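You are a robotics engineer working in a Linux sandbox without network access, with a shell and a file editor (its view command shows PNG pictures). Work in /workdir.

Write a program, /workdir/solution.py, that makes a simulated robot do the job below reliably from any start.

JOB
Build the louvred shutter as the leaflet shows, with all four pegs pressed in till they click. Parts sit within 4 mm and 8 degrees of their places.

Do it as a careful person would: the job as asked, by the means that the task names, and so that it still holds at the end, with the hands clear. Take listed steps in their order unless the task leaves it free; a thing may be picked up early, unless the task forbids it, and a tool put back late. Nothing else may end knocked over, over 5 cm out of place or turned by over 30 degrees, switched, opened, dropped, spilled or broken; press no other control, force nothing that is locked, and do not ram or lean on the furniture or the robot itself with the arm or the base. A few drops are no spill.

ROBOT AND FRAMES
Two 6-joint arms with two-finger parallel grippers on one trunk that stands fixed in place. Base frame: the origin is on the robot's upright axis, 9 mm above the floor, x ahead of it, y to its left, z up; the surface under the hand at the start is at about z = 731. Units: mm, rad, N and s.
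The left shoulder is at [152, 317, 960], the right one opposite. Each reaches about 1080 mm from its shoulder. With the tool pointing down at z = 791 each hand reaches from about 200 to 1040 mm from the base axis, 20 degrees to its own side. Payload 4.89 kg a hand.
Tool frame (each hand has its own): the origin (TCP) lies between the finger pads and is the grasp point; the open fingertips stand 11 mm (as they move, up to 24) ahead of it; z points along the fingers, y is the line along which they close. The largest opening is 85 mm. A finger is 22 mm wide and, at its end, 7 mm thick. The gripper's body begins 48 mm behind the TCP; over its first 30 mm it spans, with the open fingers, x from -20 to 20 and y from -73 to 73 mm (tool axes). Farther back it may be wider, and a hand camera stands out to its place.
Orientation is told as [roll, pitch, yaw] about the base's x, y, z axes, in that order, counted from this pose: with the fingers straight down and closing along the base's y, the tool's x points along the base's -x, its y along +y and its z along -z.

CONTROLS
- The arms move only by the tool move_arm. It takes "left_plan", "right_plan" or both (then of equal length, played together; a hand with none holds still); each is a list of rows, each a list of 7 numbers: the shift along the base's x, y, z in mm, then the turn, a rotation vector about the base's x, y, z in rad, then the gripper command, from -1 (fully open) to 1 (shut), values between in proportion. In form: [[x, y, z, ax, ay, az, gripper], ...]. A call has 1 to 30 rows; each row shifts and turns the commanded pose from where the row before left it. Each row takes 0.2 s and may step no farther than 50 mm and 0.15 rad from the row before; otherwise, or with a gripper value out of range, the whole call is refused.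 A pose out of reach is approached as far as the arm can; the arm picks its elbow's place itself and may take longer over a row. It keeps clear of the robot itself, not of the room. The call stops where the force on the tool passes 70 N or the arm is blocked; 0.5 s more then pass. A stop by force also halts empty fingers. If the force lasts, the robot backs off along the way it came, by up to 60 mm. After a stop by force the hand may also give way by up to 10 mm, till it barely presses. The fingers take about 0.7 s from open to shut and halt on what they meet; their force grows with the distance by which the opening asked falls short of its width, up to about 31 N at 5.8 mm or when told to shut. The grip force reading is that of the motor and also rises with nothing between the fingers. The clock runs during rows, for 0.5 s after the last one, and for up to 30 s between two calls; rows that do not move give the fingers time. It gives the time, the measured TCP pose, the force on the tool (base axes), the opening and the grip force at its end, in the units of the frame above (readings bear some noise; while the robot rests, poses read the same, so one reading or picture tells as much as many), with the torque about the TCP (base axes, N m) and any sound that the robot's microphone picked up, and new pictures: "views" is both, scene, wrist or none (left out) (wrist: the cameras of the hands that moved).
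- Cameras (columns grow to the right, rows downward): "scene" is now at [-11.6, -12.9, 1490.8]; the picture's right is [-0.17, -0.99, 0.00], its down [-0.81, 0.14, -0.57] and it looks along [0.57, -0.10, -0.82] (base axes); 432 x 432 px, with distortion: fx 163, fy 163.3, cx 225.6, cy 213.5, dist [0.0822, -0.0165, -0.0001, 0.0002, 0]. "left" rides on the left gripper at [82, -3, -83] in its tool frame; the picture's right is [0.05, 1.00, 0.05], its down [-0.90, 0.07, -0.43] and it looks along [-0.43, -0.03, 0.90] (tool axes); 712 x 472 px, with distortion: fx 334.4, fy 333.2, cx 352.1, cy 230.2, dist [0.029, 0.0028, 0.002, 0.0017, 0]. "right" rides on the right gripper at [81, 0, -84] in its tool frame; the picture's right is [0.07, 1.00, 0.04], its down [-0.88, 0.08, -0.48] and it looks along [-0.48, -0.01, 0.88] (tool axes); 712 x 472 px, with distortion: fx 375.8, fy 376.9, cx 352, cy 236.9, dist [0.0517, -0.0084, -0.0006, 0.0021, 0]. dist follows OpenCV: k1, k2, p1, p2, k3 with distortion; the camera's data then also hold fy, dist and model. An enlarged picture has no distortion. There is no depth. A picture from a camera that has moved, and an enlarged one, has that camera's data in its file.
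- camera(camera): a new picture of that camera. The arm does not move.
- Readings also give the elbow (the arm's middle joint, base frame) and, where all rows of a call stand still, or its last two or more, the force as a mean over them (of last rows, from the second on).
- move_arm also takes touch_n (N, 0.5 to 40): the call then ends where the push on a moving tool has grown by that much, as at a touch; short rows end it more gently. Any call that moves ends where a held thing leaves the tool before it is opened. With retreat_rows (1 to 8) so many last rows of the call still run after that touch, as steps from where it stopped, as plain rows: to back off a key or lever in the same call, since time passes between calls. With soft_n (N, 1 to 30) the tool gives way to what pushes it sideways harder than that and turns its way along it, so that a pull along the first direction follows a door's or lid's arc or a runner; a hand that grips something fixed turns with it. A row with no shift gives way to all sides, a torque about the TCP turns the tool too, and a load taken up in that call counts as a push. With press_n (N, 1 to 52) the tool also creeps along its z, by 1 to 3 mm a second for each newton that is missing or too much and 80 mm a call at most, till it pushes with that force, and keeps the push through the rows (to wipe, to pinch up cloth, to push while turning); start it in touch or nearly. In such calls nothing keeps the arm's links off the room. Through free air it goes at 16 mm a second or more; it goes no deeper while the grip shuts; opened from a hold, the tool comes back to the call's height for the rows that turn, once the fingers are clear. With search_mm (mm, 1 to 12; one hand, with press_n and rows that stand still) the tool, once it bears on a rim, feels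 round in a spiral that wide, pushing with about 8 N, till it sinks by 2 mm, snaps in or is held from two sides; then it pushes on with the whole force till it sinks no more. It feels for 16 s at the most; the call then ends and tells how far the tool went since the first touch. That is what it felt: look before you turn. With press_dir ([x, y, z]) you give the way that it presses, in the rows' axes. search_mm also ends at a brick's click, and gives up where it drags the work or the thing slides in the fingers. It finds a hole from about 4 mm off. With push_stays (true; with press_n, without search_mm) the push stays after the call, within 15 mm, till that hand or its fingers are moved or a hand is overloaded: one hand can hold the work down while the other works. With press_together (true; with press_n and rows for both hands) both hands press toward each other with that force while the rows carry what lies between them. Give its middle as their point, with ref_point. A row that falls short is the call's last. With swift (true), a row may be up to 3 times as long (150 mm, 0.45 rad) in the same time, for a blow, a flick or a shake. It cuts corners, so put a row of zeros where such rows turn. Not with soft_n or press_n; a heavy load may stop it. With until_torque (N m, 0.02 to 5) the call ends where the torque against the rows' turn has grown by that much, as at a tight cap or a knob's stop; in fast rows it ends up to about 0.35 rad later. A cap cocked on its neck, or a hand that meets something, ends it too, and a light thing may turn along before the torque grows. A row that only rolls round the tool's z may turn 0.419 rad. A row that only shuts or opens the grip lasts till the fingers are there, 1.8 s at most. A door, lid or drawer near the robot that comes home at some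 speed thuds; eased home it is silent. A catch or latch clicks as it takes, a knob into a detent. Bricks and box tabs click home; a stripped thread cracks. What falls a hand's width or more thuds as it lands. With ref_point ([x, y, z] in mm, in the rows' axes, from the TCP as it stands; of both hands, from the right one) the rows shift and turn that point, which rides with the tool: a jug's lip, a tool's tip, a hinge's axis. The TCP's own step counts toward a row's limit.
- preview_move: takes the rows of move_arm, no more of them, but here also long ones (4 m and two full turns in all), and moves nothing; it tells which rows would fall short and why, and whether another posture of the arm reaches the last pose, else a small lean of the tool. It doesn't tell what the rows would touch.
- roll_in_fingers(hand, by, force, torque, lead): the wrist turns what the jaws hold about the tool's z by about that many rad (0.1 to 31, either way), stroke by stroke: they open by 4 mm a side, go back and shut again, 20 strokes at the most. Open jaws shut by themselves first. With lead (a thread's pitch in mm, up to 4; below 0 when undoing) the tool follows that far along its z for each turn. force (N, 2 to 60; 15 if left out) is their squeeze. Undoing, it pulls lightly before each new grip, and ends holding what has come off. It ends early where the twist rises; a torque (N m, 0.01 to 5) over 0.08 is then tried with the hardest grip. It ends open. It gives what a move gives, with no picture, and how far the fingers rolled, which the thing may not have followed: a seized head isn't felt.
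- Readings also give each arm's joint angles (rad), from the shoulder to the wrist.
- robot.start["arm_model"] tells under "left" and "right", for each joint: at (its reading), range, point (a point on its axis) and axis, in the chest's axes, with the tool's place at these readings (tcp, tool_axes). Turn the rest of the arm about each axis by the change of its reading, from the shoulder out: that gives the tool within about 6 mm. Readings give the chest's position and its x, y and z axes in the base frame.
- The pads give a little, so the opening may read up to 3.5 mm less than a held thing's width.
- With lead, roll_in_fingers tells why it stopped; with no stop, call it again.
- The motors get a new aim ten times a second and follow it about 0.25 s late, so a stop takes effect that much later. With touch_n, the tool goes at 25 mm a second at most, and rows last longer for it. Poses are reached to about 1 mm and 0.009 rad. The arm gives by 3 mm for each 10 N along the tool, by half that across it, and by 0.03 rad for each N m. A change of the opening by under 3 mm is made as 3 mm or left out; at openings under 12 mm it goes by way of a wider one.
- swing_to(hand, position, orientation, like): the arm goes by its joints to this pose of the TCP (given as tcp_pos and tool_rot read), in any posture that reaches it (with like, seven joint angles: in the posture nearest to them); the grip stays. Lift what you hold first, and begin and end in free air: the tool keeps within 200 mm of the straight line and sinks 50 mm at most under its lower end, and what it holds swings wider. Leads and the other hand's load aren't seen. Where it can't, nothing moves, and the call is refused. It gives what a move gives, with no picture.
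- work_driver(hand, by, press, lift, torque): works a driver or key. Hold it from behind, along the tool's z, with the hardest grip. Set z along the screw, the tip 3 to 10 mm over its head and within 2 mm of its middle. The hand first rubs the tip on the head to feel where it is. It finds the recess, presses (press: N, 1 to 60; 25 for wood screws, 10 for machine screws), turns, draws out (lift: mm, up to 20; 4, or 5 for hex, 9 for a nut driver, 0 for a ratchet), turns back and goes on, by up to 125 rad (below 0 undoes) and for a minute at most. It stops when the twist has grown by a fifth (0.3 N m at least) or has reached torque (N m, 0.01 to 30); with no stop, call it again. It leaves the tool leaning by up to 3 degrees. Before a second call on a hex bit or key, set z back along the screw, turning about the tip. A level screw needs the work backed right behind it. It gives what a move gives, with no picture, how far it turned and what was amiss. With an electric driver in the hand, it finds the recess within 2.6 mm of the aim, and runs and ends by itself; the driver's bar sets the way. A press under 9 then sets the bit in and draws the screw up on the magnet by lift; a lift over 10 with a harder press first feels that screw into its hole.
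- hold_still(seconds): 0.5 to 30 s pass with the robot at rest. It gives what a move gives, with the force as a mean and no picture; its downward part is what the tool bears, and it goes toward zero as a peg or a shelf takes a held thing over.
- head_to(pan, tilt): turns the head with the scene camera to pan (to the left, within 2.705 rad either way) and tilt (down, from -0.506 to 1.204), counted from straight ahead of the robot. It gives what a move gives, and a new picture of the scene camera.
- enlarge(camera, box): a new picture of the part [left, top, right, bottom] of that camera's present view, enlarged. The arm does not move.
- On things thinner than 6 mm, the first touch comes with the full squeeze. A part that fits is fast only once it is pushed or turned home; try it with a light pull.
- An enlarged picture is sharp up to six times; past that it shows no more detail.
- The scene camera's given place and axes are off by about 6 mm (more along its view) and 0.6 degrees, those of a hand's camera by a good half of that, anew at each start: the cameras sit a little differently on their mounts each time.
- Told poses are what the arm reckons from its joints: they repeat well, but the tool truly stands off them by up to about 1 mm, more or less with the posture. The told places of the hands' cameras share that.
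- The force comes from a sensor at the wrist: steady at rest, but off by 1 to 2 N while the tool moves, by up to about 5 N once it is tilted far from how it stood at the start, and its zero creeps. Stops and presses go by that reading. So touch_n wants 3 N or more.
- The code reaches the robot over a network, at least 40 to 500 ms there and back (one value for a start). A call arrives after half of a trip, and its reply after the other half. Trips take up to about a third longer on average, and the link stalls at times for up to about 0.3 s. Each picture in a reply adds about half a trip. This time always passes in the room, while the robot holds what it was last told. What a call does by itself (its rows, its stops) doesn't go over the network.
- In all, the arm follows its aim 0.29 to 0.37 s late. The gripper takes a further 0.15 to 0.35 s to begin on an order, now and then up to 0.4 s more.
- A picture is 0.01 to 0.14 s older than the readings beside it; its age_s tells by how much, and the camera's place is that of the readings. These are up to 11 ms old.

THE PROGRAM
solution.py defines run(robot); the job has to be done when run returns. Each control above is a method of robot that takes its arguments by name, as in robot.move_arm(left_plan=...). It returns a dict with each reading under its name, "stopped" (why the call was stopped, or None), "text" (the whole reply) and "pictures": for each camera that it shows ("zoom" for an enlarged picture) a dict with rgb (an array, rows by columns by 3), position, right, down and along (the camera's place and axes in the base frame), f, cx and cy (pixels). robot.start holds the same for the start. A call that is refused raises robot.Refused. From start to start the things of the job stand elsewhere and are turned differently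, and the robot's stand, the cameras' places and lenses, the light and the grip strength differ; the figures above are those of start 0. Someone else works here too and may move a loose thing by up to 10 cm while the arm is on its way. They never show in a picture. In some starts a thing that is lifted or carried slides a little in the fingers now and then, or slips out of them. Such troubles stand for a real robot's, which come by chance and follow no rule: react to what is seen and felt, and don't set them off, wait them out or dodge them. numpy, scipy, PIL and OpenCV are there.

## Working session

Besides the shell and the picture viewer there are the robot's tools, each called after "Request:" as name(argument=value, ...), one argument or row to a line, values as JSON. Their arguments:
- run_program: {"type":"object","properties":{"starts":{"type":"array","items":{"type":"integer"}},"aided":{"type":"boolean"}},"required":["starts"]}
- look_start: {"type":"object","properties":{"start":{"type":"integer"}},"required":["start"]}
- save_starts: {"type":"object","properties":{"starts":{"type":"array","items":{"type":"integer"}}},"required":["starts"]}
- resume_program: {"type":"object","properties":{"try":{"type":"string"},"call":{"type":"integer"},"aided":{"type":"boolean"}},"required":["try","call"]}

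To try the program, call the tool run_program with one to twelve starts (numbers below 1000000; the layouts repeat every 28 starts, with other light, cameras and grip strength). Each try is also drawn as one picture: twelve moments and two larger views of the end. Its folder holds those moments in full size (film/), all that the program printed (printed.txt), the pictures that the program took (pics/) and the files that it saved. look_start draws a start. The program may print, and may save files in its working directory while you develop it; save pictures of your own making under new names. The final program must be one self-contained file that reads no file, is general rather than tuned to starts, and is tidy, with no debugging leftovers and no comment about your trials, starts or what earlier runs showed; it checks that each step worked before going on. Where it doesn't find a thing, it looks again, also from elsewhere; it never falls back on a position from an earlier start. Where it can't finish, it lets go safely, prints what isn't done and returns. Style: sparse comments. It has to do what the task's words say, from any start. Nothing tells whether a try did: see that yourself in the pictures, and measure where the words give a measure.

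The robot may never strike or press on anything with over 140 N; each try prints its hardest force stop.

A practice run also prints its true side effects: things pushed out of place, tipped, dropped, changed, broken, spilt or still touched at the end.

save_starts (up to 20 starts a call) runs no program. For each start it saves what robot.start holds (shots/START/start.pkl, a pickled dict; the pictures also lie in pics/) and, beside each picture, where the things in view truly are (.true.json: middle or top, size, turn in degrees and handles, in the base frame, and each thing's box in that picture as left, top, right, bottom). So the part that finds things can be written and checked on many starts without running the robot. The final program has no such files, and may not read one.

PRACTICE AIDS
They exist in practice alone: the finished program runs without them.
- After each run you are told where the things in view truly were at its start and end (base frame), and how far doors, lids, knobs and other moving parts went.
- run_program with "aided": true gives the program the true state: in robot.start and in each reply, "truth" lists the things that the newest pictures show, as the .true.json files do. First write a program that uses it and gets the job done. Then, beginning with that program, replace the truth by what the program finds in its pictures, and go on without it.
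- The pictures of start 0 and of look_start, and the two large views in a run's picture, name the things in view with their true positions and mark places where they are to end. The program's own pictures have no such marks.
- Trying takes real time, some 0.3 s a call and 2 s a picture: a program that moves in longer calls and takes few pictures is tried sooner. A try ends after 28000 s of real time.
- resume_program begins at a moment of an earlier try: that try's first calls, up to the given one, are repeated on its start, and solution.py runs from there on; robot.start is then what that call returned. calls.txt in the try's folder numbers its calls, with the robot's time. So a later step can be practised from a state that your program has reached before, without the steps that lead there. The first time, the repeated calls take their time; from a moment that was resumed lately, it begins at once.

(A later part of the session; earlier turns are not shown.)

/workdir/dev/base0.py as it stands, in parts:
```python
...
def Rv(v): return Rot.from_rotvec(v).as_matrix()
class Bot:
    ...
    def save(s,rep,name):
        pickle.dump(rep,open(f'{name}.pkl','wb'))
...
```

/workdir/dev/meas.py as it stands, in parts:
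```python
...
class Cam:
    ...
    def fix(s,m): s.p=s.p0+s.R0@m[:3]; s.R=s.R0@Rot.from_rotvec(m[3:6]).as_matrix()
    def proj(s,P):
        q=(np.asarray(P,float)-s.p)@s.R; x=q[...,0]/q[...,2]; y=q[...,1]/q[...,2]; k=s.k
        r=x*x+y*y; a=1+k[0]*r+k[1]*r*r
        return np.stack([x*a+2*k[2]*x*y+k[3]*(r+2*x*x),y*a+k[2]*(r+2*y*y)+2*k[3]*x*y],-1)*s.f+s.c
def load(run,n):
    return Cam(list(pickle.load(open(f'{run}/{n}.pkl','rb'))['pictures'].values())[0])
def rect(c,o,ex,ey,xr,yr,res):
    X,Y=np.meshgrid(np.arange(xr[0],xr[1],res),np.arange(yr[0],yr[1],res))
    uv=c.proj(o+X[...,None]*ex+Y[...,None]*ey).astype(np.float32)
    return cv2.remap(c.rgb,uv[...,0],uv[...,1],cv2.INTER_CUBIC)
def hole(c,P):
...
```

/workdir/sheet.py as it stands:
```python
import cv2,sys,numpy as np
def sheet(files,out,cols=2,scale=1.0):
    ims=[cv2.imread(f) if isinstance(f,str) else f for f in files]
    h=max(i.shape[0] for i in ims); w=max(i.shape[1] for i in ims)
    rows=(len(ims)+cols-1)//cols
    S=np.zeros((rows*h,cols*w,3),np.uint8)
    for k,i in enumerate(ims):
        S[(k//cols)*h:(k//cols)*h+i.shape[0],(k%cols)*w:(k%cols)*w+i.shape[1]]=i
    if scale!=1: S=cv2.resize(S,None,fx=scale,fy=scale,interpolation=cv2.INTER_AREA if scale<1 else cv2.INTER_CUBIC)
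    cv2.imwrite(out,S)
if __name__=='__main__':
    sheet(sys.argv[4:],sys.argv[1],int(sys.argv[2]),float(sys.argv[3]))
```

Request:
run_program(
  starts=[0],
  aided=true,
)

```text
start 0: the program ran to its end; ended at 130 s after 96 calls; force stops 0; side effects: none; picture: runs/006_start0/film.png
truly, at the start (base frame, mm): white shutter frame middle [745.0, -117.0, 754.0], turned -104.0 degrees; teal slat middle [861.0, 320.0, 761.0], turned 83.0 degrees; teal slat middle [856.0, 284.0, 761.0], turned 83.0 degrees; teal slat middle [852.0, 249.0, 761.0], turned 83.0 degrees; teal slat middle [847.0, 213.0, 761.0], turned 83.0 degrees; teal slat middle [843.0, 177.0, 761.0], turned 83.0 degrees; teal slat middle [838.0, 141.0, 761.0], turned 83.0 degrees; teal slat middle [833.0, 106.0, 761.0], turned 83.0 degrees; teal slat middle [829.0, 70.0, 761.0], turned 83.0 degrees; white cover strip middle [719.0, -363.0, 755.0], turned 162.0 degrees; white cover strip middle [726.0, -441.0, 755.0], turned 168.0 degrees; wooden peg middle [664.0, -493.0, 762.0], turned -67.0 degrees; wooden peg middle [720.0, -513.0, 762.0], turned 133.0 degrees; wooden peg middle [537.0, -420.0, 739.0], turned 125.0 degrees; peg board middle [710.0, -451.0, 749.0], turned -109.0 degrees
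truly, at the end (base frame, mm): white shutter frame middle [745.0, -117.0, 754.0], turned -104.0 degrees; teal slat middle [861.0, 320.0, 761.0], turned 83.0 degrees; teal slat middle [856.0, 284.0, 761.0], turned 83.0 degrees; teal slat middle [852.0, 249.0, 761.0], turned 83.0 degrees; teal slat middle [847.0, 213.0, 761.0], turned 83.0 degrees; teal slat middle [843.0, 177.0, 761.0], turned 83.0 degrees; teal slat middle [838.0, 141.0, 761.0], turned 83.0 degrees; teal slat middle [833.0, 106.0, 761.0], turned 83.0 degrees; teal slat middle [829.0, 70.0, 761.0], turned 83.0 degrees; white cover strip middle [719.0, -363.0, 755.0], turned 162.0 degrees; white cover strip middle [726.0, -441.0, 755.0], turned 168.0 degrees; wooden peg middle [537.0, -420.0, 739.0], turned 125.0 degrees; shutter leaflet middle [1086.0, -133.0, 863.0], turned -92.0 degrees; slat board middle [845.0, 195.0, 743.0], turned -97.0 degrees; peg board middle [710.0, -451.0, 749.0], turned -109.0 degrees
 -116.9, 754.3] [-0.3, -0.3, 1.2] stopped in row 8 (right hand): the force on the tool changed by as much as was asked; the commanded pose now lies on the row's line, as far along as the tool got 84.1
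   [744.6, -116.9, 754.3] [-0.5, -0.3, 0.7]
   [744.3, -116.9, 774.6] [-0.5, 0.0, -0.4]
short [745, -117, 725] [ 745.8 -117.   754.9]
0.8 8.0 [745.8, -117.0, 754.9] [-0.4, -0.2, 1.1] stopped in row 7 (right hand): the force on the tool changed by as much as was asked; the commanded pose now lies on the row's line, as far along as the tool got 91.8
   [745.8, -116.9, 755.0] [-0.3, -0.3, 0.5]
   [745.4, -117.1, 774.8] [-0.5, -0.4, -0.2]
short [745, -117, 725] [ 744.8 -116.9  754.8]
0.5 20.9 [744.8, -116.9, 754.8] [-0.4, -0.7, 1.7] stopped in row 8 (right hand): the force on the tool changed by as much as was asked; the commanded pose now lies on the row's line, as far along as the tool got 99.8
   [744.8, -116.9, 754.8] [-0.2, 0.0, 0.7]
   [744.5, -117.0, 774.4] [-0.2, -0.3, -0.4]
short [745, -117, 725] [ 745.6 -116.9  752.8]
0 42.9 [745.6, -116.9, 752.8] [-0.1, -0.3, 1.3] stopped in row 9 (right hand): the force on the tool changed by as much as was asked; the commanded pose now lies on the row's line, as far along as the tool got 107.9
   [745.5, -116.9, 752.8] [0.0, -0.4, 0.7]
   [745.2, -117.0, 772.2] [0.0, -0.1, -0.1]
short [745, -117, 725] [ 745.3 -117.   748.5]
-0.5 63.8 [745.3, -117.0, 748.5] [-0.8, -0.6, 1.6] stopped in row 11 (right hand): the force on the tool changed by as much as was asked; the commanded pose now lies on the row's line, as far along as the tool got 116.4
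   [745.3, -117.0, 748.5] [-0.5, -0.4, 1.0]
   [745.2, -117.1, 768.5] [0.1, -0.2, -0.4]
short [745, -117, 725] [ 745.6 -117.   741.5]
-1 85.1 [745.6, -117.0, 741.5] [-0.5, -0.4, 1.5] stopped in row 15 (right hand): the force on the tool changed by as much as was asked; the commanded pose now lies on the row's line, as far along as the tool got 125.7
   [745.5, -116.9, 741.6] [-0.1, -0.1, 1.0]
   [744.6, -116.9, 761.4] [0.1, -0.1, -0.2]
dict_keys(['stopped', 'text', 'clock', 'left_tcp_pos', 'left_tool_rot', 'left_contact_force', 'left_moment', 'left_opening', 'left_finger_force', 'left_joint angles', 'left_elbow', 'right_tcp_pos', 'right_tool_rot', 'right_contact_force', 'right_moment', 'right_opening', 'right_finger_force', 'right_joint angles', 'right_elbow', "right joints allow a turn about the tool's z of", 'chest position', 'chest axes', 'head pan, tilt', 'truth', 'pictures'])
```

Request:
save_starts(
  starts=[28,29,30,35,41,44,46,51,56,57,58,79,107,1000,1001,1002],
)

```text
shots/28: start.pkl, pics/000_scene.true.json, pics/000_right.true.json, pics/000_left.true.json
shots/29: start.pkl, pics/000_scene.true.json, pics/000_right.true.json, pics/000_left.true.json
shots/30: start.pkl, pics/000_scene.true.json, pics/000_right.true.json, pics/000_left.true.json
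shots/35: start.pkl, pics/000_scene.true.json, pics/000_right.true.json, pics/000_left.true.json
shots/41: start.pkl, pics/000_scene.true.json, pics/000_right.true.json, pics/000_left.true.json
shots/44: start.pkl, pics/000_scene.true.json, pics/000_right.true.json, pics/000_left.true.json
shots/46: start.pkl, pics/000_scene.true.json, pics/000_right.true.json, pics/000_left.true.json
shots/51: start.pkl, pics/000_scene.true.json, pics/000_right.true.json, pics/000_left.true.json
shots/56: start.pkl, pics/000_scene.true.json, pics/000_right.true.json, pics/000_left.true.json
shots/57: start.pkl, pics/000_scene.true.json, pics/000_right.true.json, pics/000_left.true.json
shots/58: start.pkl, pics/000_scene.true.json, pics/000_right.true.json, pics/000_left.true.json
shots/79: start.pkl, pics/000_scene.true.json, pics/000_right.true.json, pics/000_left.true.json
shots/107: start.pkl, pics/000_scene.true.json, pics/000_right.true.json, pics/000_left.true.json
shots/1000: start.pkl, pics/000_scene.true.json, pics/000_right.true.json, pics/000_left.true.json
shots/1001: start.pkl, pics/000_scene.true.json, pics/000_right.true.json, pics/000_left.true.json
shots/1002: start.pkl, pics/000_scene.true.json, pics/000_right.true.json, pics/000_left.true.json
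```

```bash
cd /workdir && head -12 runs/006_start0/printed.txt | cut -c1-150; cat > dump.py <<'E'
import json,pickle,glob,sys
def things(s):
    th={}
    for c in ('scene','left','right'):
        for t in json.load(open(f'shots/{s}/pics/000_{c}.true.json'))['things']:
            th[(t['name'],tuple(t['centre']))]=t
    return list(th.values())
if __name__=='__main__':
  for s in sys.argv[1:]:
    th=things(s)
    sl=[t for t in th if t['name'].endswith('slat')]
    print(s,int(s)%28,' '.join(f"{t['name'].split()[-1]}{[int(x) for x in t['centre']]}/{int(t['yaw'])}/{t['tilt']}".replace(' ','') for t in th if t not in sl[1:-1] and 'board' not in t['name'] and 'shirt' not in t['name']))
E
python3 dump.py 0 28 56 1 29 57 2 30 58 7 35 13 41 23 51 79 107
cat > dev/m1.py <<'E'
from meas import *
import sys; sys.path.insert(0,'..')
from sheet import sheet
run='../runs/006_start0'
names=[f'v{k}' for k in range(18)]
cams={n:load(run,n) for n in names}
def model(x):
    F=Rot.from_rotvec([0,0,x[3]]).as_matrix()
    return F,[x[:3]+F@[a*x[4],b*x[5],0] for a in(-1,1) for b in (-1,1)]
x=np.r_[745,-117,774,np.radians(-104),100,97,np.zeros(6)]
for it in range(3):
    obs=[]
    for n,c in cams.items():
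        c.fix(x[6:])
        for i,P in enumerate(model(x)[1]):
            r=hole(c,P)
            if r: obs.append((n,i,r[0],r[1]))
    def res(x):
        H=model(x)[1]
        for c in cams.values(): c.fix(x[6:])
        return np.concatenate([cams[n].proj(H[i])-uv for n,i,uv,_ in obs])
    s=least_squares(res,x,x_scale='jac'); x=s.x
    print(len(obs),np.round(x,4),np.sqrt(np.mean(s.fun**2)),np.median([o[3] for o in obs]))
for o,r in zip(obs,s.fun.reshape(-1,2)): print(o[0],o[1],np.round(r,1),end='; ')
np.save('x0.npy',x)
E
cd dev && python3 m1.py
```

```text
-1 85.1 0.0 68.9
-0.5 64.2 0.1 70.6
0 42.6 0.0 72.3
0.5 21.3 0.1 74.0
0.8 8.7 0.1 75.8
1 0.0 25.2 77.5
short [745, -117, 725] [ 744.6 -116.9  754.3]
1 0.0 [744.6, -116.9, 754.3] [-0.3, -0.3, 1.2] stopped in row 8 (right hand): the force on the tool changed by as much as was asked; the commanded pos
   [744.6, -116.9, 754.3] [-0.5, -0.3, 0.7]
   [744.3, -116.9, 774.6] [-0.5, 0.0, -0.4]
short [745, -117, 725] [ 745.8 -117.   754.9]
0.8 8.0 [745.8, -117.0, 754.9] [-0.4, -0.2, 1.1] stopped in row 7 (right hand): the force on the tool changed by as much as was asked; the commanded p
0 0 frame[745,-117,754]/-104/0 slat[861,320,761]/83/0 slat[829,70,761]/83/0 strip[719,-363,755]/162/0 strip[726,-441,755]/168/0 peg[664,-493,762]/-67/0 peg[720,-513,762]/133/0 peg[537,-420,739]/125/90
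28 0 frame[745,-117,759]/-104/0 slat[861,320,766]/83/0 slat[829,70,766]/83/0 strip[720,-363,760]/162/0 strip[726,-441,760]/168/0 peg[882,-545,744]/-158/90 peg[664,-493,767]/-67/0 peg[721,-513,767]/133/0 peg[537,-420,744]/125/90
56 0 frame[745,-117,765]/-104/0 slat[861,320,772]/83/0 slat[829,70,772]/83/0 strip[720,-363,766]/162/0 strip[726,-441,766]/168/0 peg[882,-545,750]/-158/90 peg[664,-493,774]/-67/0 peg[721,-513,774]/133/0 peg[537,-420,750]/125/90
1 1 frame[887,226,761]/-79/0 slat[715,670,768]/121/0 slat[844,454,768]/121/0 strip[910,-16,762]/-168/0 strip[914,-89,762]/-175/0 peg[968,-214,745]/-99/90 peg[901,-178,769]/-23/2 peg[963,-148,769]/-58/0 peg[740,-11,746]/-119/90
29 1 frame[887,226,772]/-79/0 slat[715,670,779]/121/0 slat[844,454,779]/121/0 strip[910,-16,773]/-168/0 strip[914,-89,773]/-175/0 peg[968,-214,756]/-99/90 peg[901,-178,780]/-23/2 peg[963,-148,780]/-58/0 peg[740,-11,757]/-119/90
57 1 frame[887,226,754]/-79/0 slat[715,670,761]/121/0 slat[844,454,761]/121/0 strip[910,-16,755]/-168/0 strip[914,-89,755]/-175/0 peg[968,-214,739]/-99/90 peg[901,-178,762]/-23/2 peg[963,-148,762]/-58/0
2 2 frame[844,-66,768]/-99/0 slat[694,-328,775]/166/0 slat[938,-391,775]/166/0 strip[1001,226,769]/72/0 strip[930,269,769]/74/0 peg[837,319,763]/153/90 peg[878,316,776]/144/0 peg[861,259,776]/30/0
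30 2 frame[844,-66,762]/-99/0 slat[694,-328,769]/165/0 slat[938,-391,769]/165/0 strip[1001,226,763]/72/0 strip[930,269,763]/74/0 peg[837,319,757]/153/90 peg[878,316,770]/144/0 peg[861,258,770]/30/0
58 2 frame[844,-66,772]/-99/0 slat[694,-328,779]/166/0 slat[938,-391,779]/166/0 strip[1001,226,773]/72/0 strip[930,269,773]/74/0 peg[837,319,767]/153/90 peg[878,316,780]/144/0 peg[861,259,780]/30/0 peg[765,-447,767]/-142/90
7 7 frame[830,-34,765]/-169/0 slat[742,445,772]/100/0 slat[787,197,772]/100/0 strip[874,-245,766]/-159/0 strip[890,-327,766]/17/0 peg[799,-499,750]/-174/90 peg[907,-386,774]/-10/0 peg[961,-362,774]/-49/0 peg[739,-227,750]/-87/90
35 7 frame[830,-34,757]/-169/0 slat[742,445,764]/100/0 slat[787,197,764]/100/0 strip[874,-245,758]/-159/0 strip[890,-327,758]/17/0 peg[799,-499,741]/-174/90 peg[907,-386,765]/-10/0 peg[961,-362,765]/-49/0 peg[739,-227,742]/-87/90
13 13 frame[833,24,764]/20/0 slat[700,473,771]/102/0 slat[751,226,771]/102/0 strip[836,-166,765]/-168/0 strip[847,-233,765]/13/0 peg[985,-332,749]/45/90 peg[849,-277,771]/-89/6 peg[918,-275,772]/-70/0
41 13 frame[833,24,759]/20/0 slat[700,473,766]/102/0 slat[751,226,766]/102/0 strip[836,-166,760]/-168/0 strip[847,-233,760]/13/0 peg[985,-332,744]/45/90 peg[849,-277,766]/-89/6 peg[918,-275,767]/-70/0 peg[726,-352,744]/32/90
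23 23 frame[805,-105,760]/-92/0 slat[821,341,767]/91/0 slat[826,89,767]/91/0 strip[830,-337,753]/-7/33 strip[798,-420,761]/-20/0 peg[621,-257,745]/-18/90
51 23 frame[805,-105,766]/-92/0 slat[821,341,773]/91/0 slat[826,89,773]/91/0 strip[830,-337,759]/-7/33 strip[798,-420,767]/-20/0 peg[894,-531,760]/136/90 peg[750,-487,774]/-97/0 peg[799,-516,772]/177/0 peg[621,-257,751]/-18/90
79 23 frame[805,-105,769]/-92/0 slat[821,341,776]/91/0 slat[826,89,776]/91/0 strip[830,-337,762]/-7/33 strip[798,-420,770]/-20/0 peg[894,-531,764]/136/90 peg[750,-487,778]/-97/0 peg[799,-516,776]/177/0 peg[621,-257,754]/-18/90
107 23 frame[805,-105,770]/-92/0 slat[821,341,777]/91/0 slat[826,89,777]/91/0 strip[830,-337,763]/-7/33 strip[798,-420,771]/-20/0 peg[621,-257,755]/-18/90
53 [ 7.453191e+02 -1.176158e+02  7.728345e+02 -1.829600e+00  9.893160e+01
  9.444600e+01  2.528200e+00  9.614000e-01  6.796700e+00 -4.700000e-03
 -4.400000e-03  5.100000e-03] 2.714900027266621 8.652542125319448
53 [ 7.445017e+02 -1.176110e+02  7.722742e+02 -1.820600e+00  9.993200e+01
  9.595120e+01  1.238800e+00 -1.091600e+00  4.592300e+00 -7.700000e-03
 -9.000000e-04 -1.500000e-03] 0.22835133202253025 8.542955618766817
53 [ 7.447041e+02 -1.186561e+02  7.758529e+02 -1.817000e+00  9.976240e+01
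  9.526210e+01 -2.571000e-01  7.101000e-01  3.400000e-01 -5.500000e-03
  4.600000e-03 -6.800000e-03] 3.1624837043858682 8.614197621784939
v0 0 [11.6 -8.5]; v0 1 [-2. -0.]; v0 2 [-1.   2.3]; v0 3 [-1.3 -0.1]; v1 0 [14.5 -9.5]; v1 1 [-2.3  1.9]; v1 2 [0.7 4.5]; v1 3 [-1.2  1.2]; v2 0 [0.3 3.2]; v2 1 [0.  0.7]; v2 2 [2.9 3. ]; v2 3 [0.9 0.3]; v3 0 [  8.3 -13.4]; v3 1 [-4.1  0.3]; v3 2 [-1.1  2.6]; v3 3 [-2.4  0.2]; v4 0 [0.9 4. ]; v4 1 [-2.8  2.1]; v4 2 [0.7 1.3]; v4 3 [-1.7  0.7]; v5 0 [-3.4  0.3]; v5 1 [-1.2 -0.3]; v5 2 [-2.4  2. ]; v5 3 [-0.4 -0.5]; v6 0 [-2.1 -0.3]; v6 1 [-0.5 -0.1]; v6 2 [-2.6  0.9]; v6 3 [0.7 0.2]; v7 0 [-2.3 -2.5]; v7 1 [-0.  -2.1]; v7 2 [-2.3 -1. ]; v7 3 [ 0.8 -1.9]; v8 0 [-0.1 -1. ]; v8 1 [1.7 0.1]; v8 2 [-0.8 -0.8]; v8 3 [1.7 1.9]; v9 0 [ 0.9 -0.9]; v9 1 [2.5 1.6]; v9 2 [-0.2 -0.9]; v9 3 [-0.1  2.4]; v10 0 [-2.3 -0.8]; v10 1 [-0.5 -0.5]; v10 2 [-2.8  0.6]; v10 3 [ 0.9 -0.3]; v11 1 [-3.2  2.8]; v11 3 [0.7 1.9]; v12 1 [-1.7  1.8]; v13 3 [-1.   2.4]; v14 2 [-1.8  0.3]; v15 0 [-2.3 -1.9]; v16 0 [-2.1  0. ]; v16 2 [-2.4  0.5]; v17 0 [-0.5 -0.1]; 
```

```bash
cd /workdir/dev && sed -i 's/for it in range(3)/for it in range(2)/; /^for o,r in zip/d' m1.py && python3 m1.py >/dev/null && cat > m2.py <<'E'
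from meas import *
import sys; sys.path.insert(0,'..')
from sheet import sheet
run='../runs/006_start0'
x=np.load('x0.npy'); F=Rot.from_rotvec([0,0,x[3]]).as_matrix(); o=x[:3]-[0,0,42]
def grid(n,o,ex,ey,xr,yr,res,flip=False,step=5):
    c=load(run,n); c.fix(x[6:])
    im=rect(c,o,ex,ey,xr,yr,res)[:,:,::-1]
    im=(255*(im/255.)**0.7).astype(np.uint8)
    if flip: im=im[::-1]
    im=im.copy(); ov=im.copy(); H=im.shape[0]
    for v in range(int(np.ceil(xr[0]/step))*step,int(xr[1]),step):
        u=int(round((v-xr[0])/res)); cv2.line(ov,(u,0),(u,H),(0,0,255),1)
        if v%10==0: cv2.putText(im,str(v),(u+1,12),0,0.4,(255,0,0))
    for v in range(int(np.ceil(yr[0]/step))*step,int(yr[1]),step):
        u=int(round((v-yr[0])/res)); u=H-1-u if flip else u
        cv2.line(ov,(0,u),(im.shape[1],u),(0,0,255),1); cv2.putText(im,str(v),(1,u-1),0,0.4,(255,0,0))
    return cv2.addWeighted(im,.75,ov,.25,0)
if __name__=='__main__':
  ex,ey,ez=F.T
  sheet([grid('v11z0',o+76*ey,ex,ez,(-35,35),(-2,50),0.1,True),grid('v13z0',o+76*ey,ex,ez,(75,145),(-2,50),0.1,True),
  grid('v14z0',o+42*ez,ex,ey,(90,160),(-125,-70),0.1),grid('v16z0',o+42*ez,ex,ey,(65,135),(-125,-70),0.1),
  grid('v15z0',o+46*ez,ex,ey,(-165,-95),(-125,-70),0.1),grid('v17z0',o+46*ez,ex,ey,(-165,-95),(-125,-70),0.1)],'../v/a.png',2)
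E
python3 m2.py
```

```text
(no output)
```

View /workdir/v/a.png

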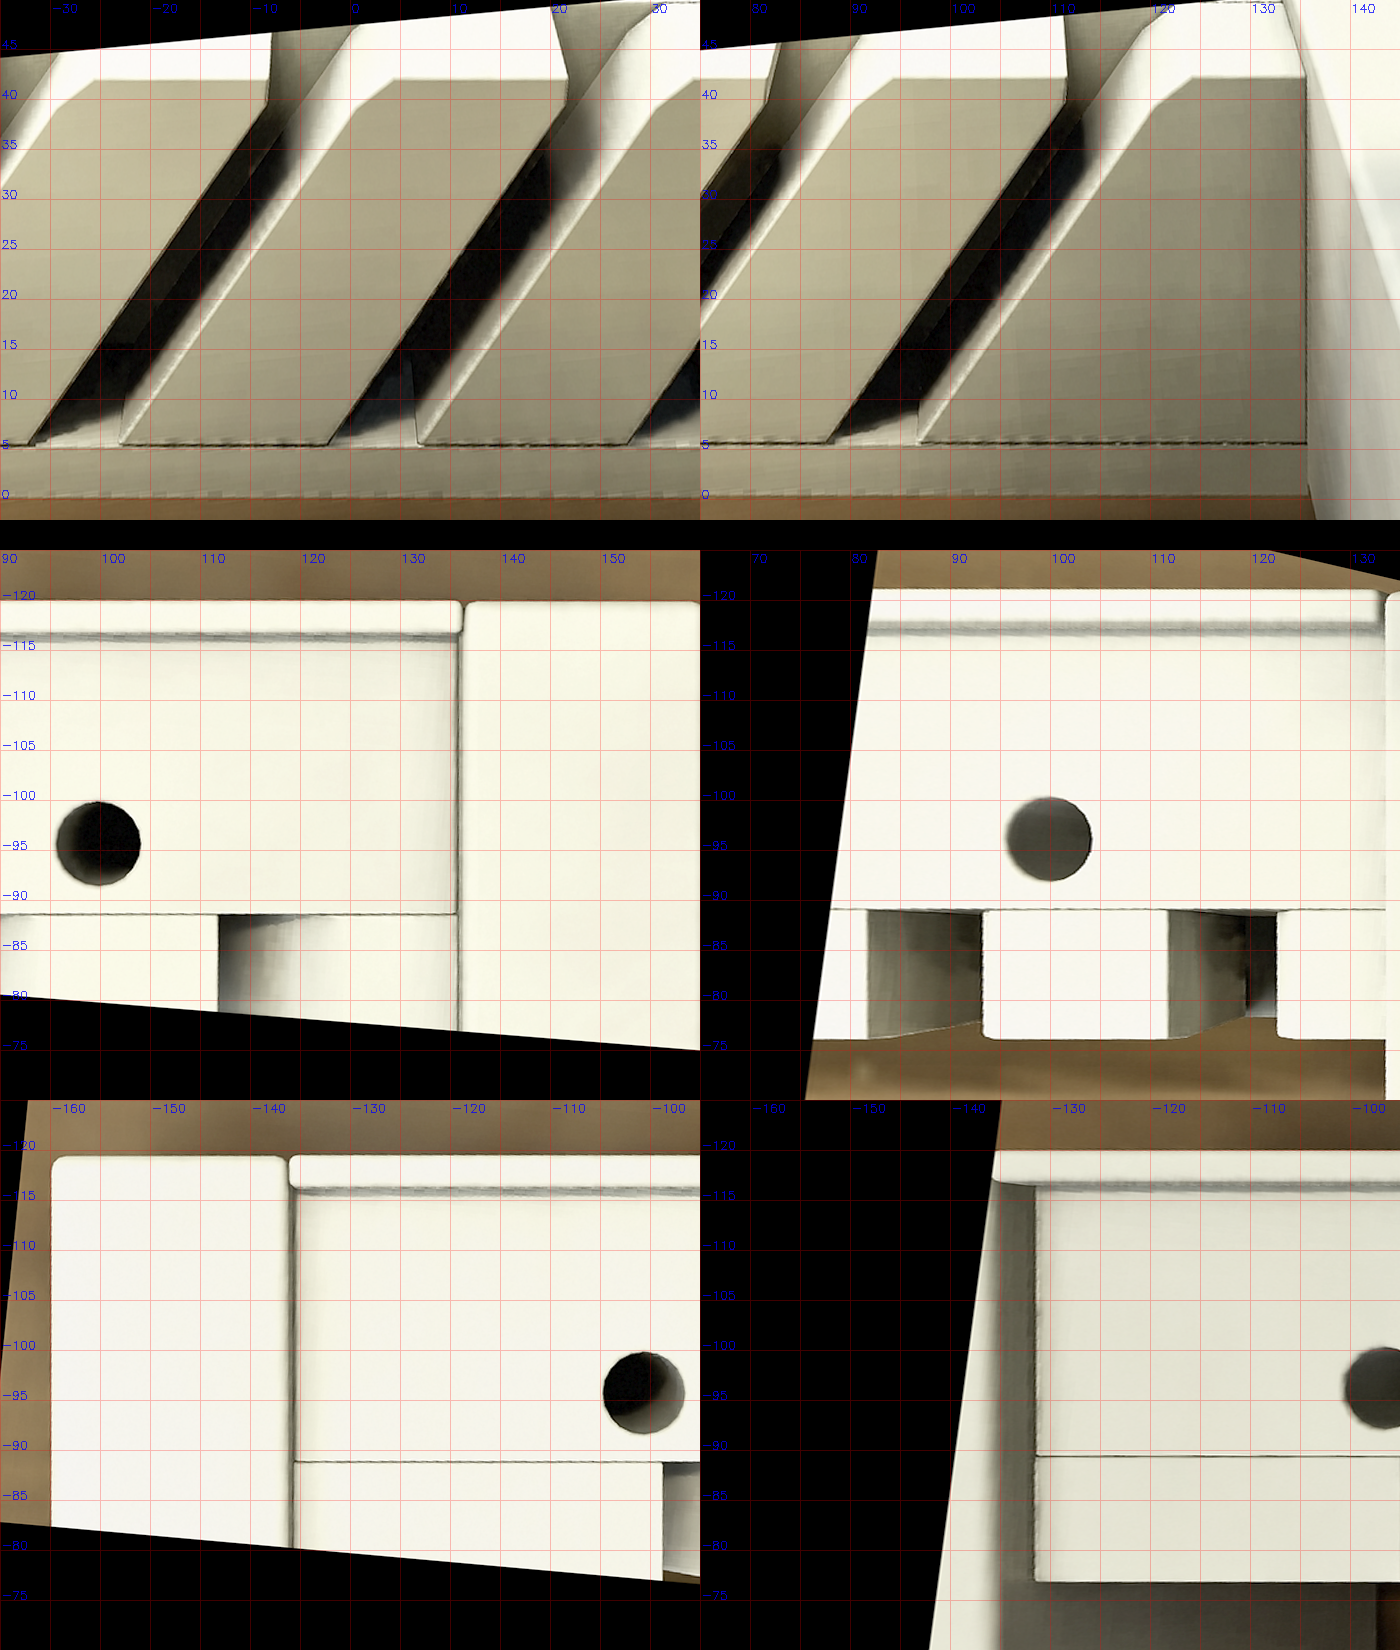

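```bash
cd /workdir
cd dev && cat > m3.py <<'E'
from m2 import *
ims=[load(run,n).rgb[::-1,::-1,::-1].copy() for n in ('v18z0','v19z0','g-1','g0','g0.5','g0.8')]
ims[0]=grid('v18z0',np.array([537,-420,738.5]),np.array([np.cos(.61),np.sin(.61),0]),np.array([-np.sin(.61),np.cos(.61),0]),(-26,26),(-16,16),0.075)
sheet(ims,'../v/a.png',2)
E
python3 m3.py
```

```text
(no output)
```

View /workdir/v/a.png

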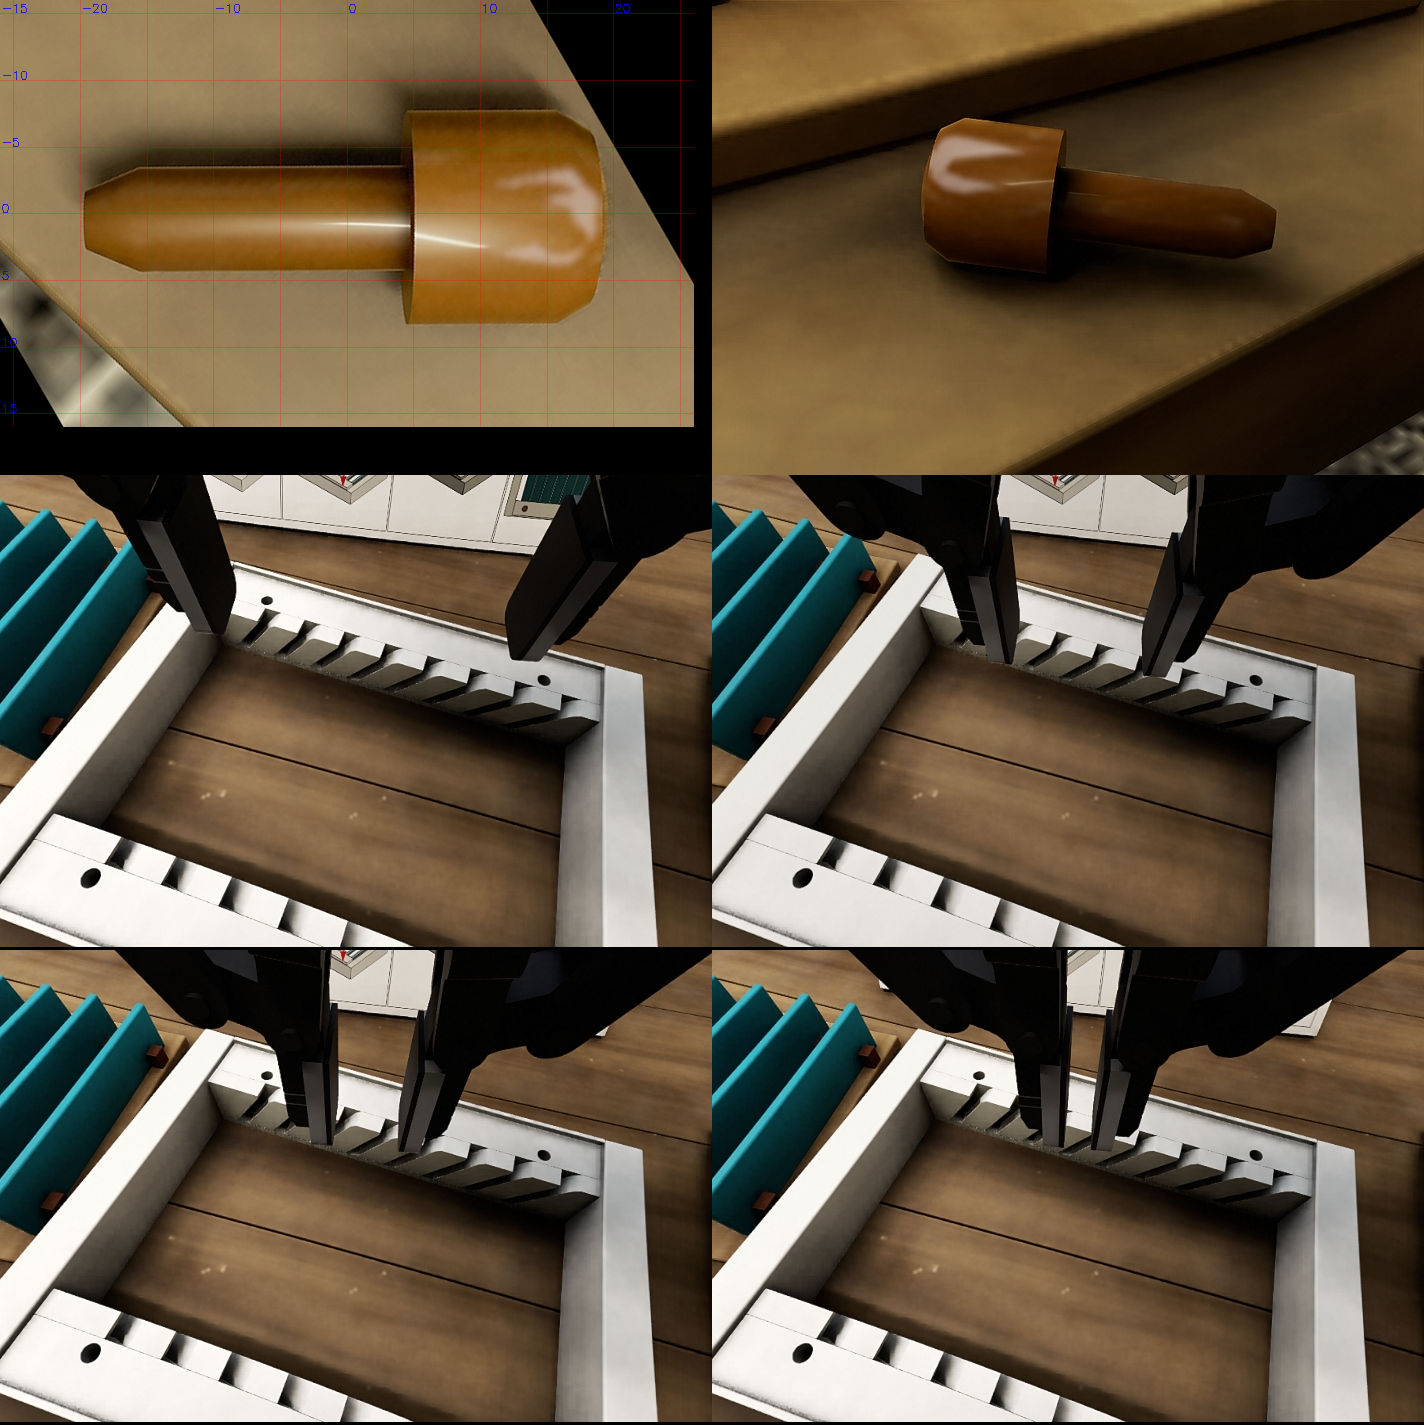

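```bash
cd /workdir
cd dev && python3 -c "
import pickle,glob
seen=set()
for f in glob.glob('../runs/00[456]*/*.pkl'):
    d=pickle.load(open(f,'rb'))
    for t in d.get('truth',[]):
        if 'leaf' in t['name'] or 'board' in t['name']:
            k=(f.split('/')[2][4:],t['name'])
            if k not in seen: seen.add(k); print(f,t)
"
cat > k0.py <<'E'
import numpy as np,pickle,glob
from scipy.spatial.transform import Rotation as Rot
from scipy.optimize import least_squares
R0=np.diag([-1.,1,-1])
def fk(q,sg,P):
    az=-sg*q[0]; e=np.array([np.cos(az),np.sin(az),0]); n=np.array([-e[1],e[0],0]); z=np.array([0,0,1.])
    ph=q[1]+q[3]-q[4]
    R=Rot.from_euler('ZYXZ',[az,ph,sg*(q[5]-np.pi/2),sg*q[6]]).as_matrix()@R0
    W=np.array([P[0],sg*P[1],P[2]])+P[3]*(np.sin(q[1])*e+np.cos(q[1])*z)+P[4]*(np.sin(q[1]+q[3])*e+np.cos(q[1]+q[3])*z)-sg*P[5]*n+P[6]*(np.cos(ph)*e-np.sin(ph)*z)
    return W+P[7]*R[:,2],R
D=[]
for f in glob.glob('../runs/00[456]*/*.pkl')+glob.glob('../shots/*/start.pkl'):
    d=pickle.load(open(f,'rb'))
    for h,sg in(('left',1),('right',-1)):
        if h+'_tcp_pos' in d: D.append((d[h+'_joint angles'],sg,np.array(d[h+'_tcp_pos']),Rot.from_euler('xyz',d[h+'_tool_rot']).as_matrix()@R0))
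P=[60,420,960,425,392,134,100,242]
s=least_squares(lambda P:np.concatenate([fk(q,sg,P)[0]-p for q,sg,p,R in D]),P); print(len(D),s.x.round(1),np.abs(s.fun).max())
print(max(np.abs(fk(q,sg,P)[0]-p).max() for q,sg,p,R in D),max(np.abs(fk(q,sg,P)[1]-R).max() for q,sg,p,R in D))
for s in list(range(28))+[28,56]:
    d=pickle.load(open(f'../shots/{s}/start.pkl','rb')); o=[]
    for h in('left','right'):
        pc=d['pictures'][h]; R=Rot.from_euler('xyz',d[h+'_tool_rot']).as_matrix()@R0
        o+=[((pc['position']-d[h+'_tcp_pos'])@R).round(0),(pc['along']@R).round(2),pc['f'],pc['rgb'].shape[1]]
    if s%3==0: print(s,*o,d['pictures']['scene']['f'],d['pictures']['scene']['position'],d['chest position'])
E
python3 k0.py; python3 -c "
import pickle; d=pickle.load(open('../runs/006_start0/v3.pkl','rb')); print(d.keys(), d['text'][:200])"
```

```text
../runs/006_start0/v16z0.pkl {'name': 'peg board', 'centre': [710.0, -451.0, 749.0], 'size': [200.0, 290.0, 36.0], 'yaw': -109.0, 'tilt': 0, 'foot_top_z': [731.0, 767.0]}
../runs/006_start0/v2.pkl {'name': 'shutter leaflet', 'centre': [1086.0, -133.0, 863.0], 'size': [420.0, 193.0, 265.0], 'yaw': -92.0, 'tilt': 0, 'foot_top_z': [731.0, 996.0]}
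../runs/006_start0/v17z0.pkl {'name': 'slat board', 'centre': [845.0, 195.0, 743.0], 'size': [278.0, 210.0, 24.0], 'yaw': -97.0, 'tilt': 0, 'foot_top_z': [731.0, 755.0]}
dict_keys(['stopped', 'text', 'taken', 'truth', 'pictures']) takenTraceback (most recent call last):
  File "/workdir/dev/k0.py", line 17, in <module>
    s=least_squares(lambda P:np.concatenate([fk(q,sg,P)[0]-p for q,sg,p,R in D]),P); print(len(D),s.x.round(1),np.abs(s.fun).max())
    return func(*args, **kwargs)
    vector_fun = VectorFunction(
        fun_wrapped,
    ...<6 lines>...
        workers=workers
    )
    self._update_fun()
    ~~~~~~~~~~~~~~~~^^
    self.f = self.fun_wrapped(xp_copy(self.x))
             ~~~~~~~~~~~~~~~~^^^^^^^^^^^^^^^^^
    return np.atleast_1d(self.fun(x))
                         ~~~~~~~~^^^
    return self.f(x, *self.args, **self.kwargs)
           ~~~~~~^^^^^^^^^^^^^^^^^^^^^^^^^^^^^^
  File "/workdir/dev/k0.py", line 17, in <lambda>
    s=least_squares(lambda P:np.concatenate([fk(q,sg,P)[0]-p for q,sg,p,R in D]),P); print(len(D),s.x.round(1),np.abs(s.fun).max())
                                             ~~^^^^^^^^
  File "/workdir/dev/k0.py", line 8, in fk
    R=Rot.from_euler('ZYXZ',[az,ph,sg*(q[5]-np.pi/2),sg*q[6]]).as_matrix()@R0
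      ~~~~~~~~~~~~~~^^^^^^^^^^^^^^^^^^^^^^^^^^^^^^^^^^^^^^^^^^
  File "scipy/spatial/transform/_rotation.pyx", line 1413, in scipy.spatial.transform._rotation.Rotation.from_euler
ValueError: Expected axis specification to be a non-empty string of upto 3 characters, got ZYXZ
```

```bash
cd /workdir/dev && python3 - <<'E'
s=open('k0.py').read()
s=s.replace("R=Rot.from_euler('ZYXZ',[az,ph,sg*(q[5]-np.pi/2),sg*q[6]]).as_matrix()@R0","R=(Rot.from_euler('ZYX',[az,ph,sg*(q[5]-np.pi/2)])*Rot.from_euler('z',sg*q[6])).as_matrix()@R0")
s=s.replace("P=[60,420","""Rv=lambda v:Rot.from_rotvec(v).as_matrix()
D+=[([0.276, 0.71, 0.0, 1.477, 2.449, 1.717, 0.506],-1,np.array([760.3,-120.1,850.2]),Rv([0,0,-.25])@Rv([0,-.3,0])@R0),([-0.433, 0.511, 0.0, 1.805, 2.281, 1.274, -1.691],-1,np.array([679.8,-480.6,830.2]),Rv([0,0,1.25])@Rv([0,-.3,0])@R0),([0.154, 1.164, 0.0, 0.328, 1.073, 1.403, 0.368],-1,np.array([799.5,-129.6,899.5]),Rv([0,0,-.25])@Rv([0,.45,0])@R0)]
P=[60,420""")
open('k0.py','w').write(s)
E
python3 k0.py
```

```text
99 [ 60.  420.1 959.8 425.4 391.9 134.1 100.  242.3] 1.101727703512097
1.0460815750525398 0.004109264571020274
0 [ 82.  -3. -84.] [-0.43 -0.03  0.9 ] 334.4 712 [ 81.   1. -83.] [-0.48 -0.01  0.88] 375.8 712 163.0 [ -11.6  -12.9 1490.8] [-0.2, 0.1, 960.1]
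3 [ 76.  -4. -79.] [-0.46 -0.03  0.89] 344.5 712 [ 77.   4. -85.] [-0.38  0.02  0.93] 324.0 712 217.4 [   3.6   14.6 1515.3] [0.1, 0.1, 960.0]
6 [ 83.  -3. -84.] [-0.37 -0.    0.93] 339.8 712 [ 85.  -0. -85.] [-0.4  -0.01  0.92] 325.6 712 178.2 [   7.1   -4.4 1521.4] [-0.1, -0.0, 960.1]
9 [ 75.  -4. -82.] [-0.49 -0.07  0.87] 303.6 712 [ 79.   1. -80.] [-0.46 -0.03  0.89] 341.4 712 163.6 [   6.8   -5.  1520.8] [0.0, -0.0, 959.9]
12 [ 79.  -6. -79.] [-0.43 -0.02  0.9 ] 359.0 712 [ 77.   4. -86.] [-0.48  0.07  0.88] 331.0 712 211.8 [   5.8    2.7 1517.8] [0.1, 0.2, 960.1]
15 [ 81.   1. -82.] [-0.41 -0.05  0.91] 380.2 712 [ 81.   0. -84.] [-0.49  0.03  0.87] 307.7 712 167.7 [  -1.6   13.8 1504.9] [0.2, 0.1, 960.0]
18 [ 81.  -1. -82.] [-0.45 -0.06  0.89] 344.3 712 [ 80.   2. -79.] [-0.36 -0.    0.93] 367.5 712 213.4 [-1.5000e+00 -7.2000e+00  1.5039e+03] [-0.2, -0.1, 960.3]
21 [ 83.  -1. -82.] [-0.5   0.    0.87] 349.6 712 [ 78.  -1. -83.] [-0.36 -0.06  0.93] 358.9 712 217.4 [ 6.0000e+00 -7.0000e-01  1.5182e+03] [-0.2, -0.1, 959.9]
24 [ 77.   0. -82.] [-0.44 -0.04  0.89] 378.1 712 [ 77.   6. -84.] [-0.39  0.01  0.92] 352.1 712 215.5 [   7.1   15.6 1524.9] [-0.1, -0.3, 960.1]
27 [ 82.  -6. -81.] [-0.39  0.01  0.92] 367.6 712 [ 83.   4. -84.] [-0.38 -0.06  0.92] 321.9 712 210.7 [  -6.1    6.1 1496.7] [0.1, -0.2, 959.8]
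```

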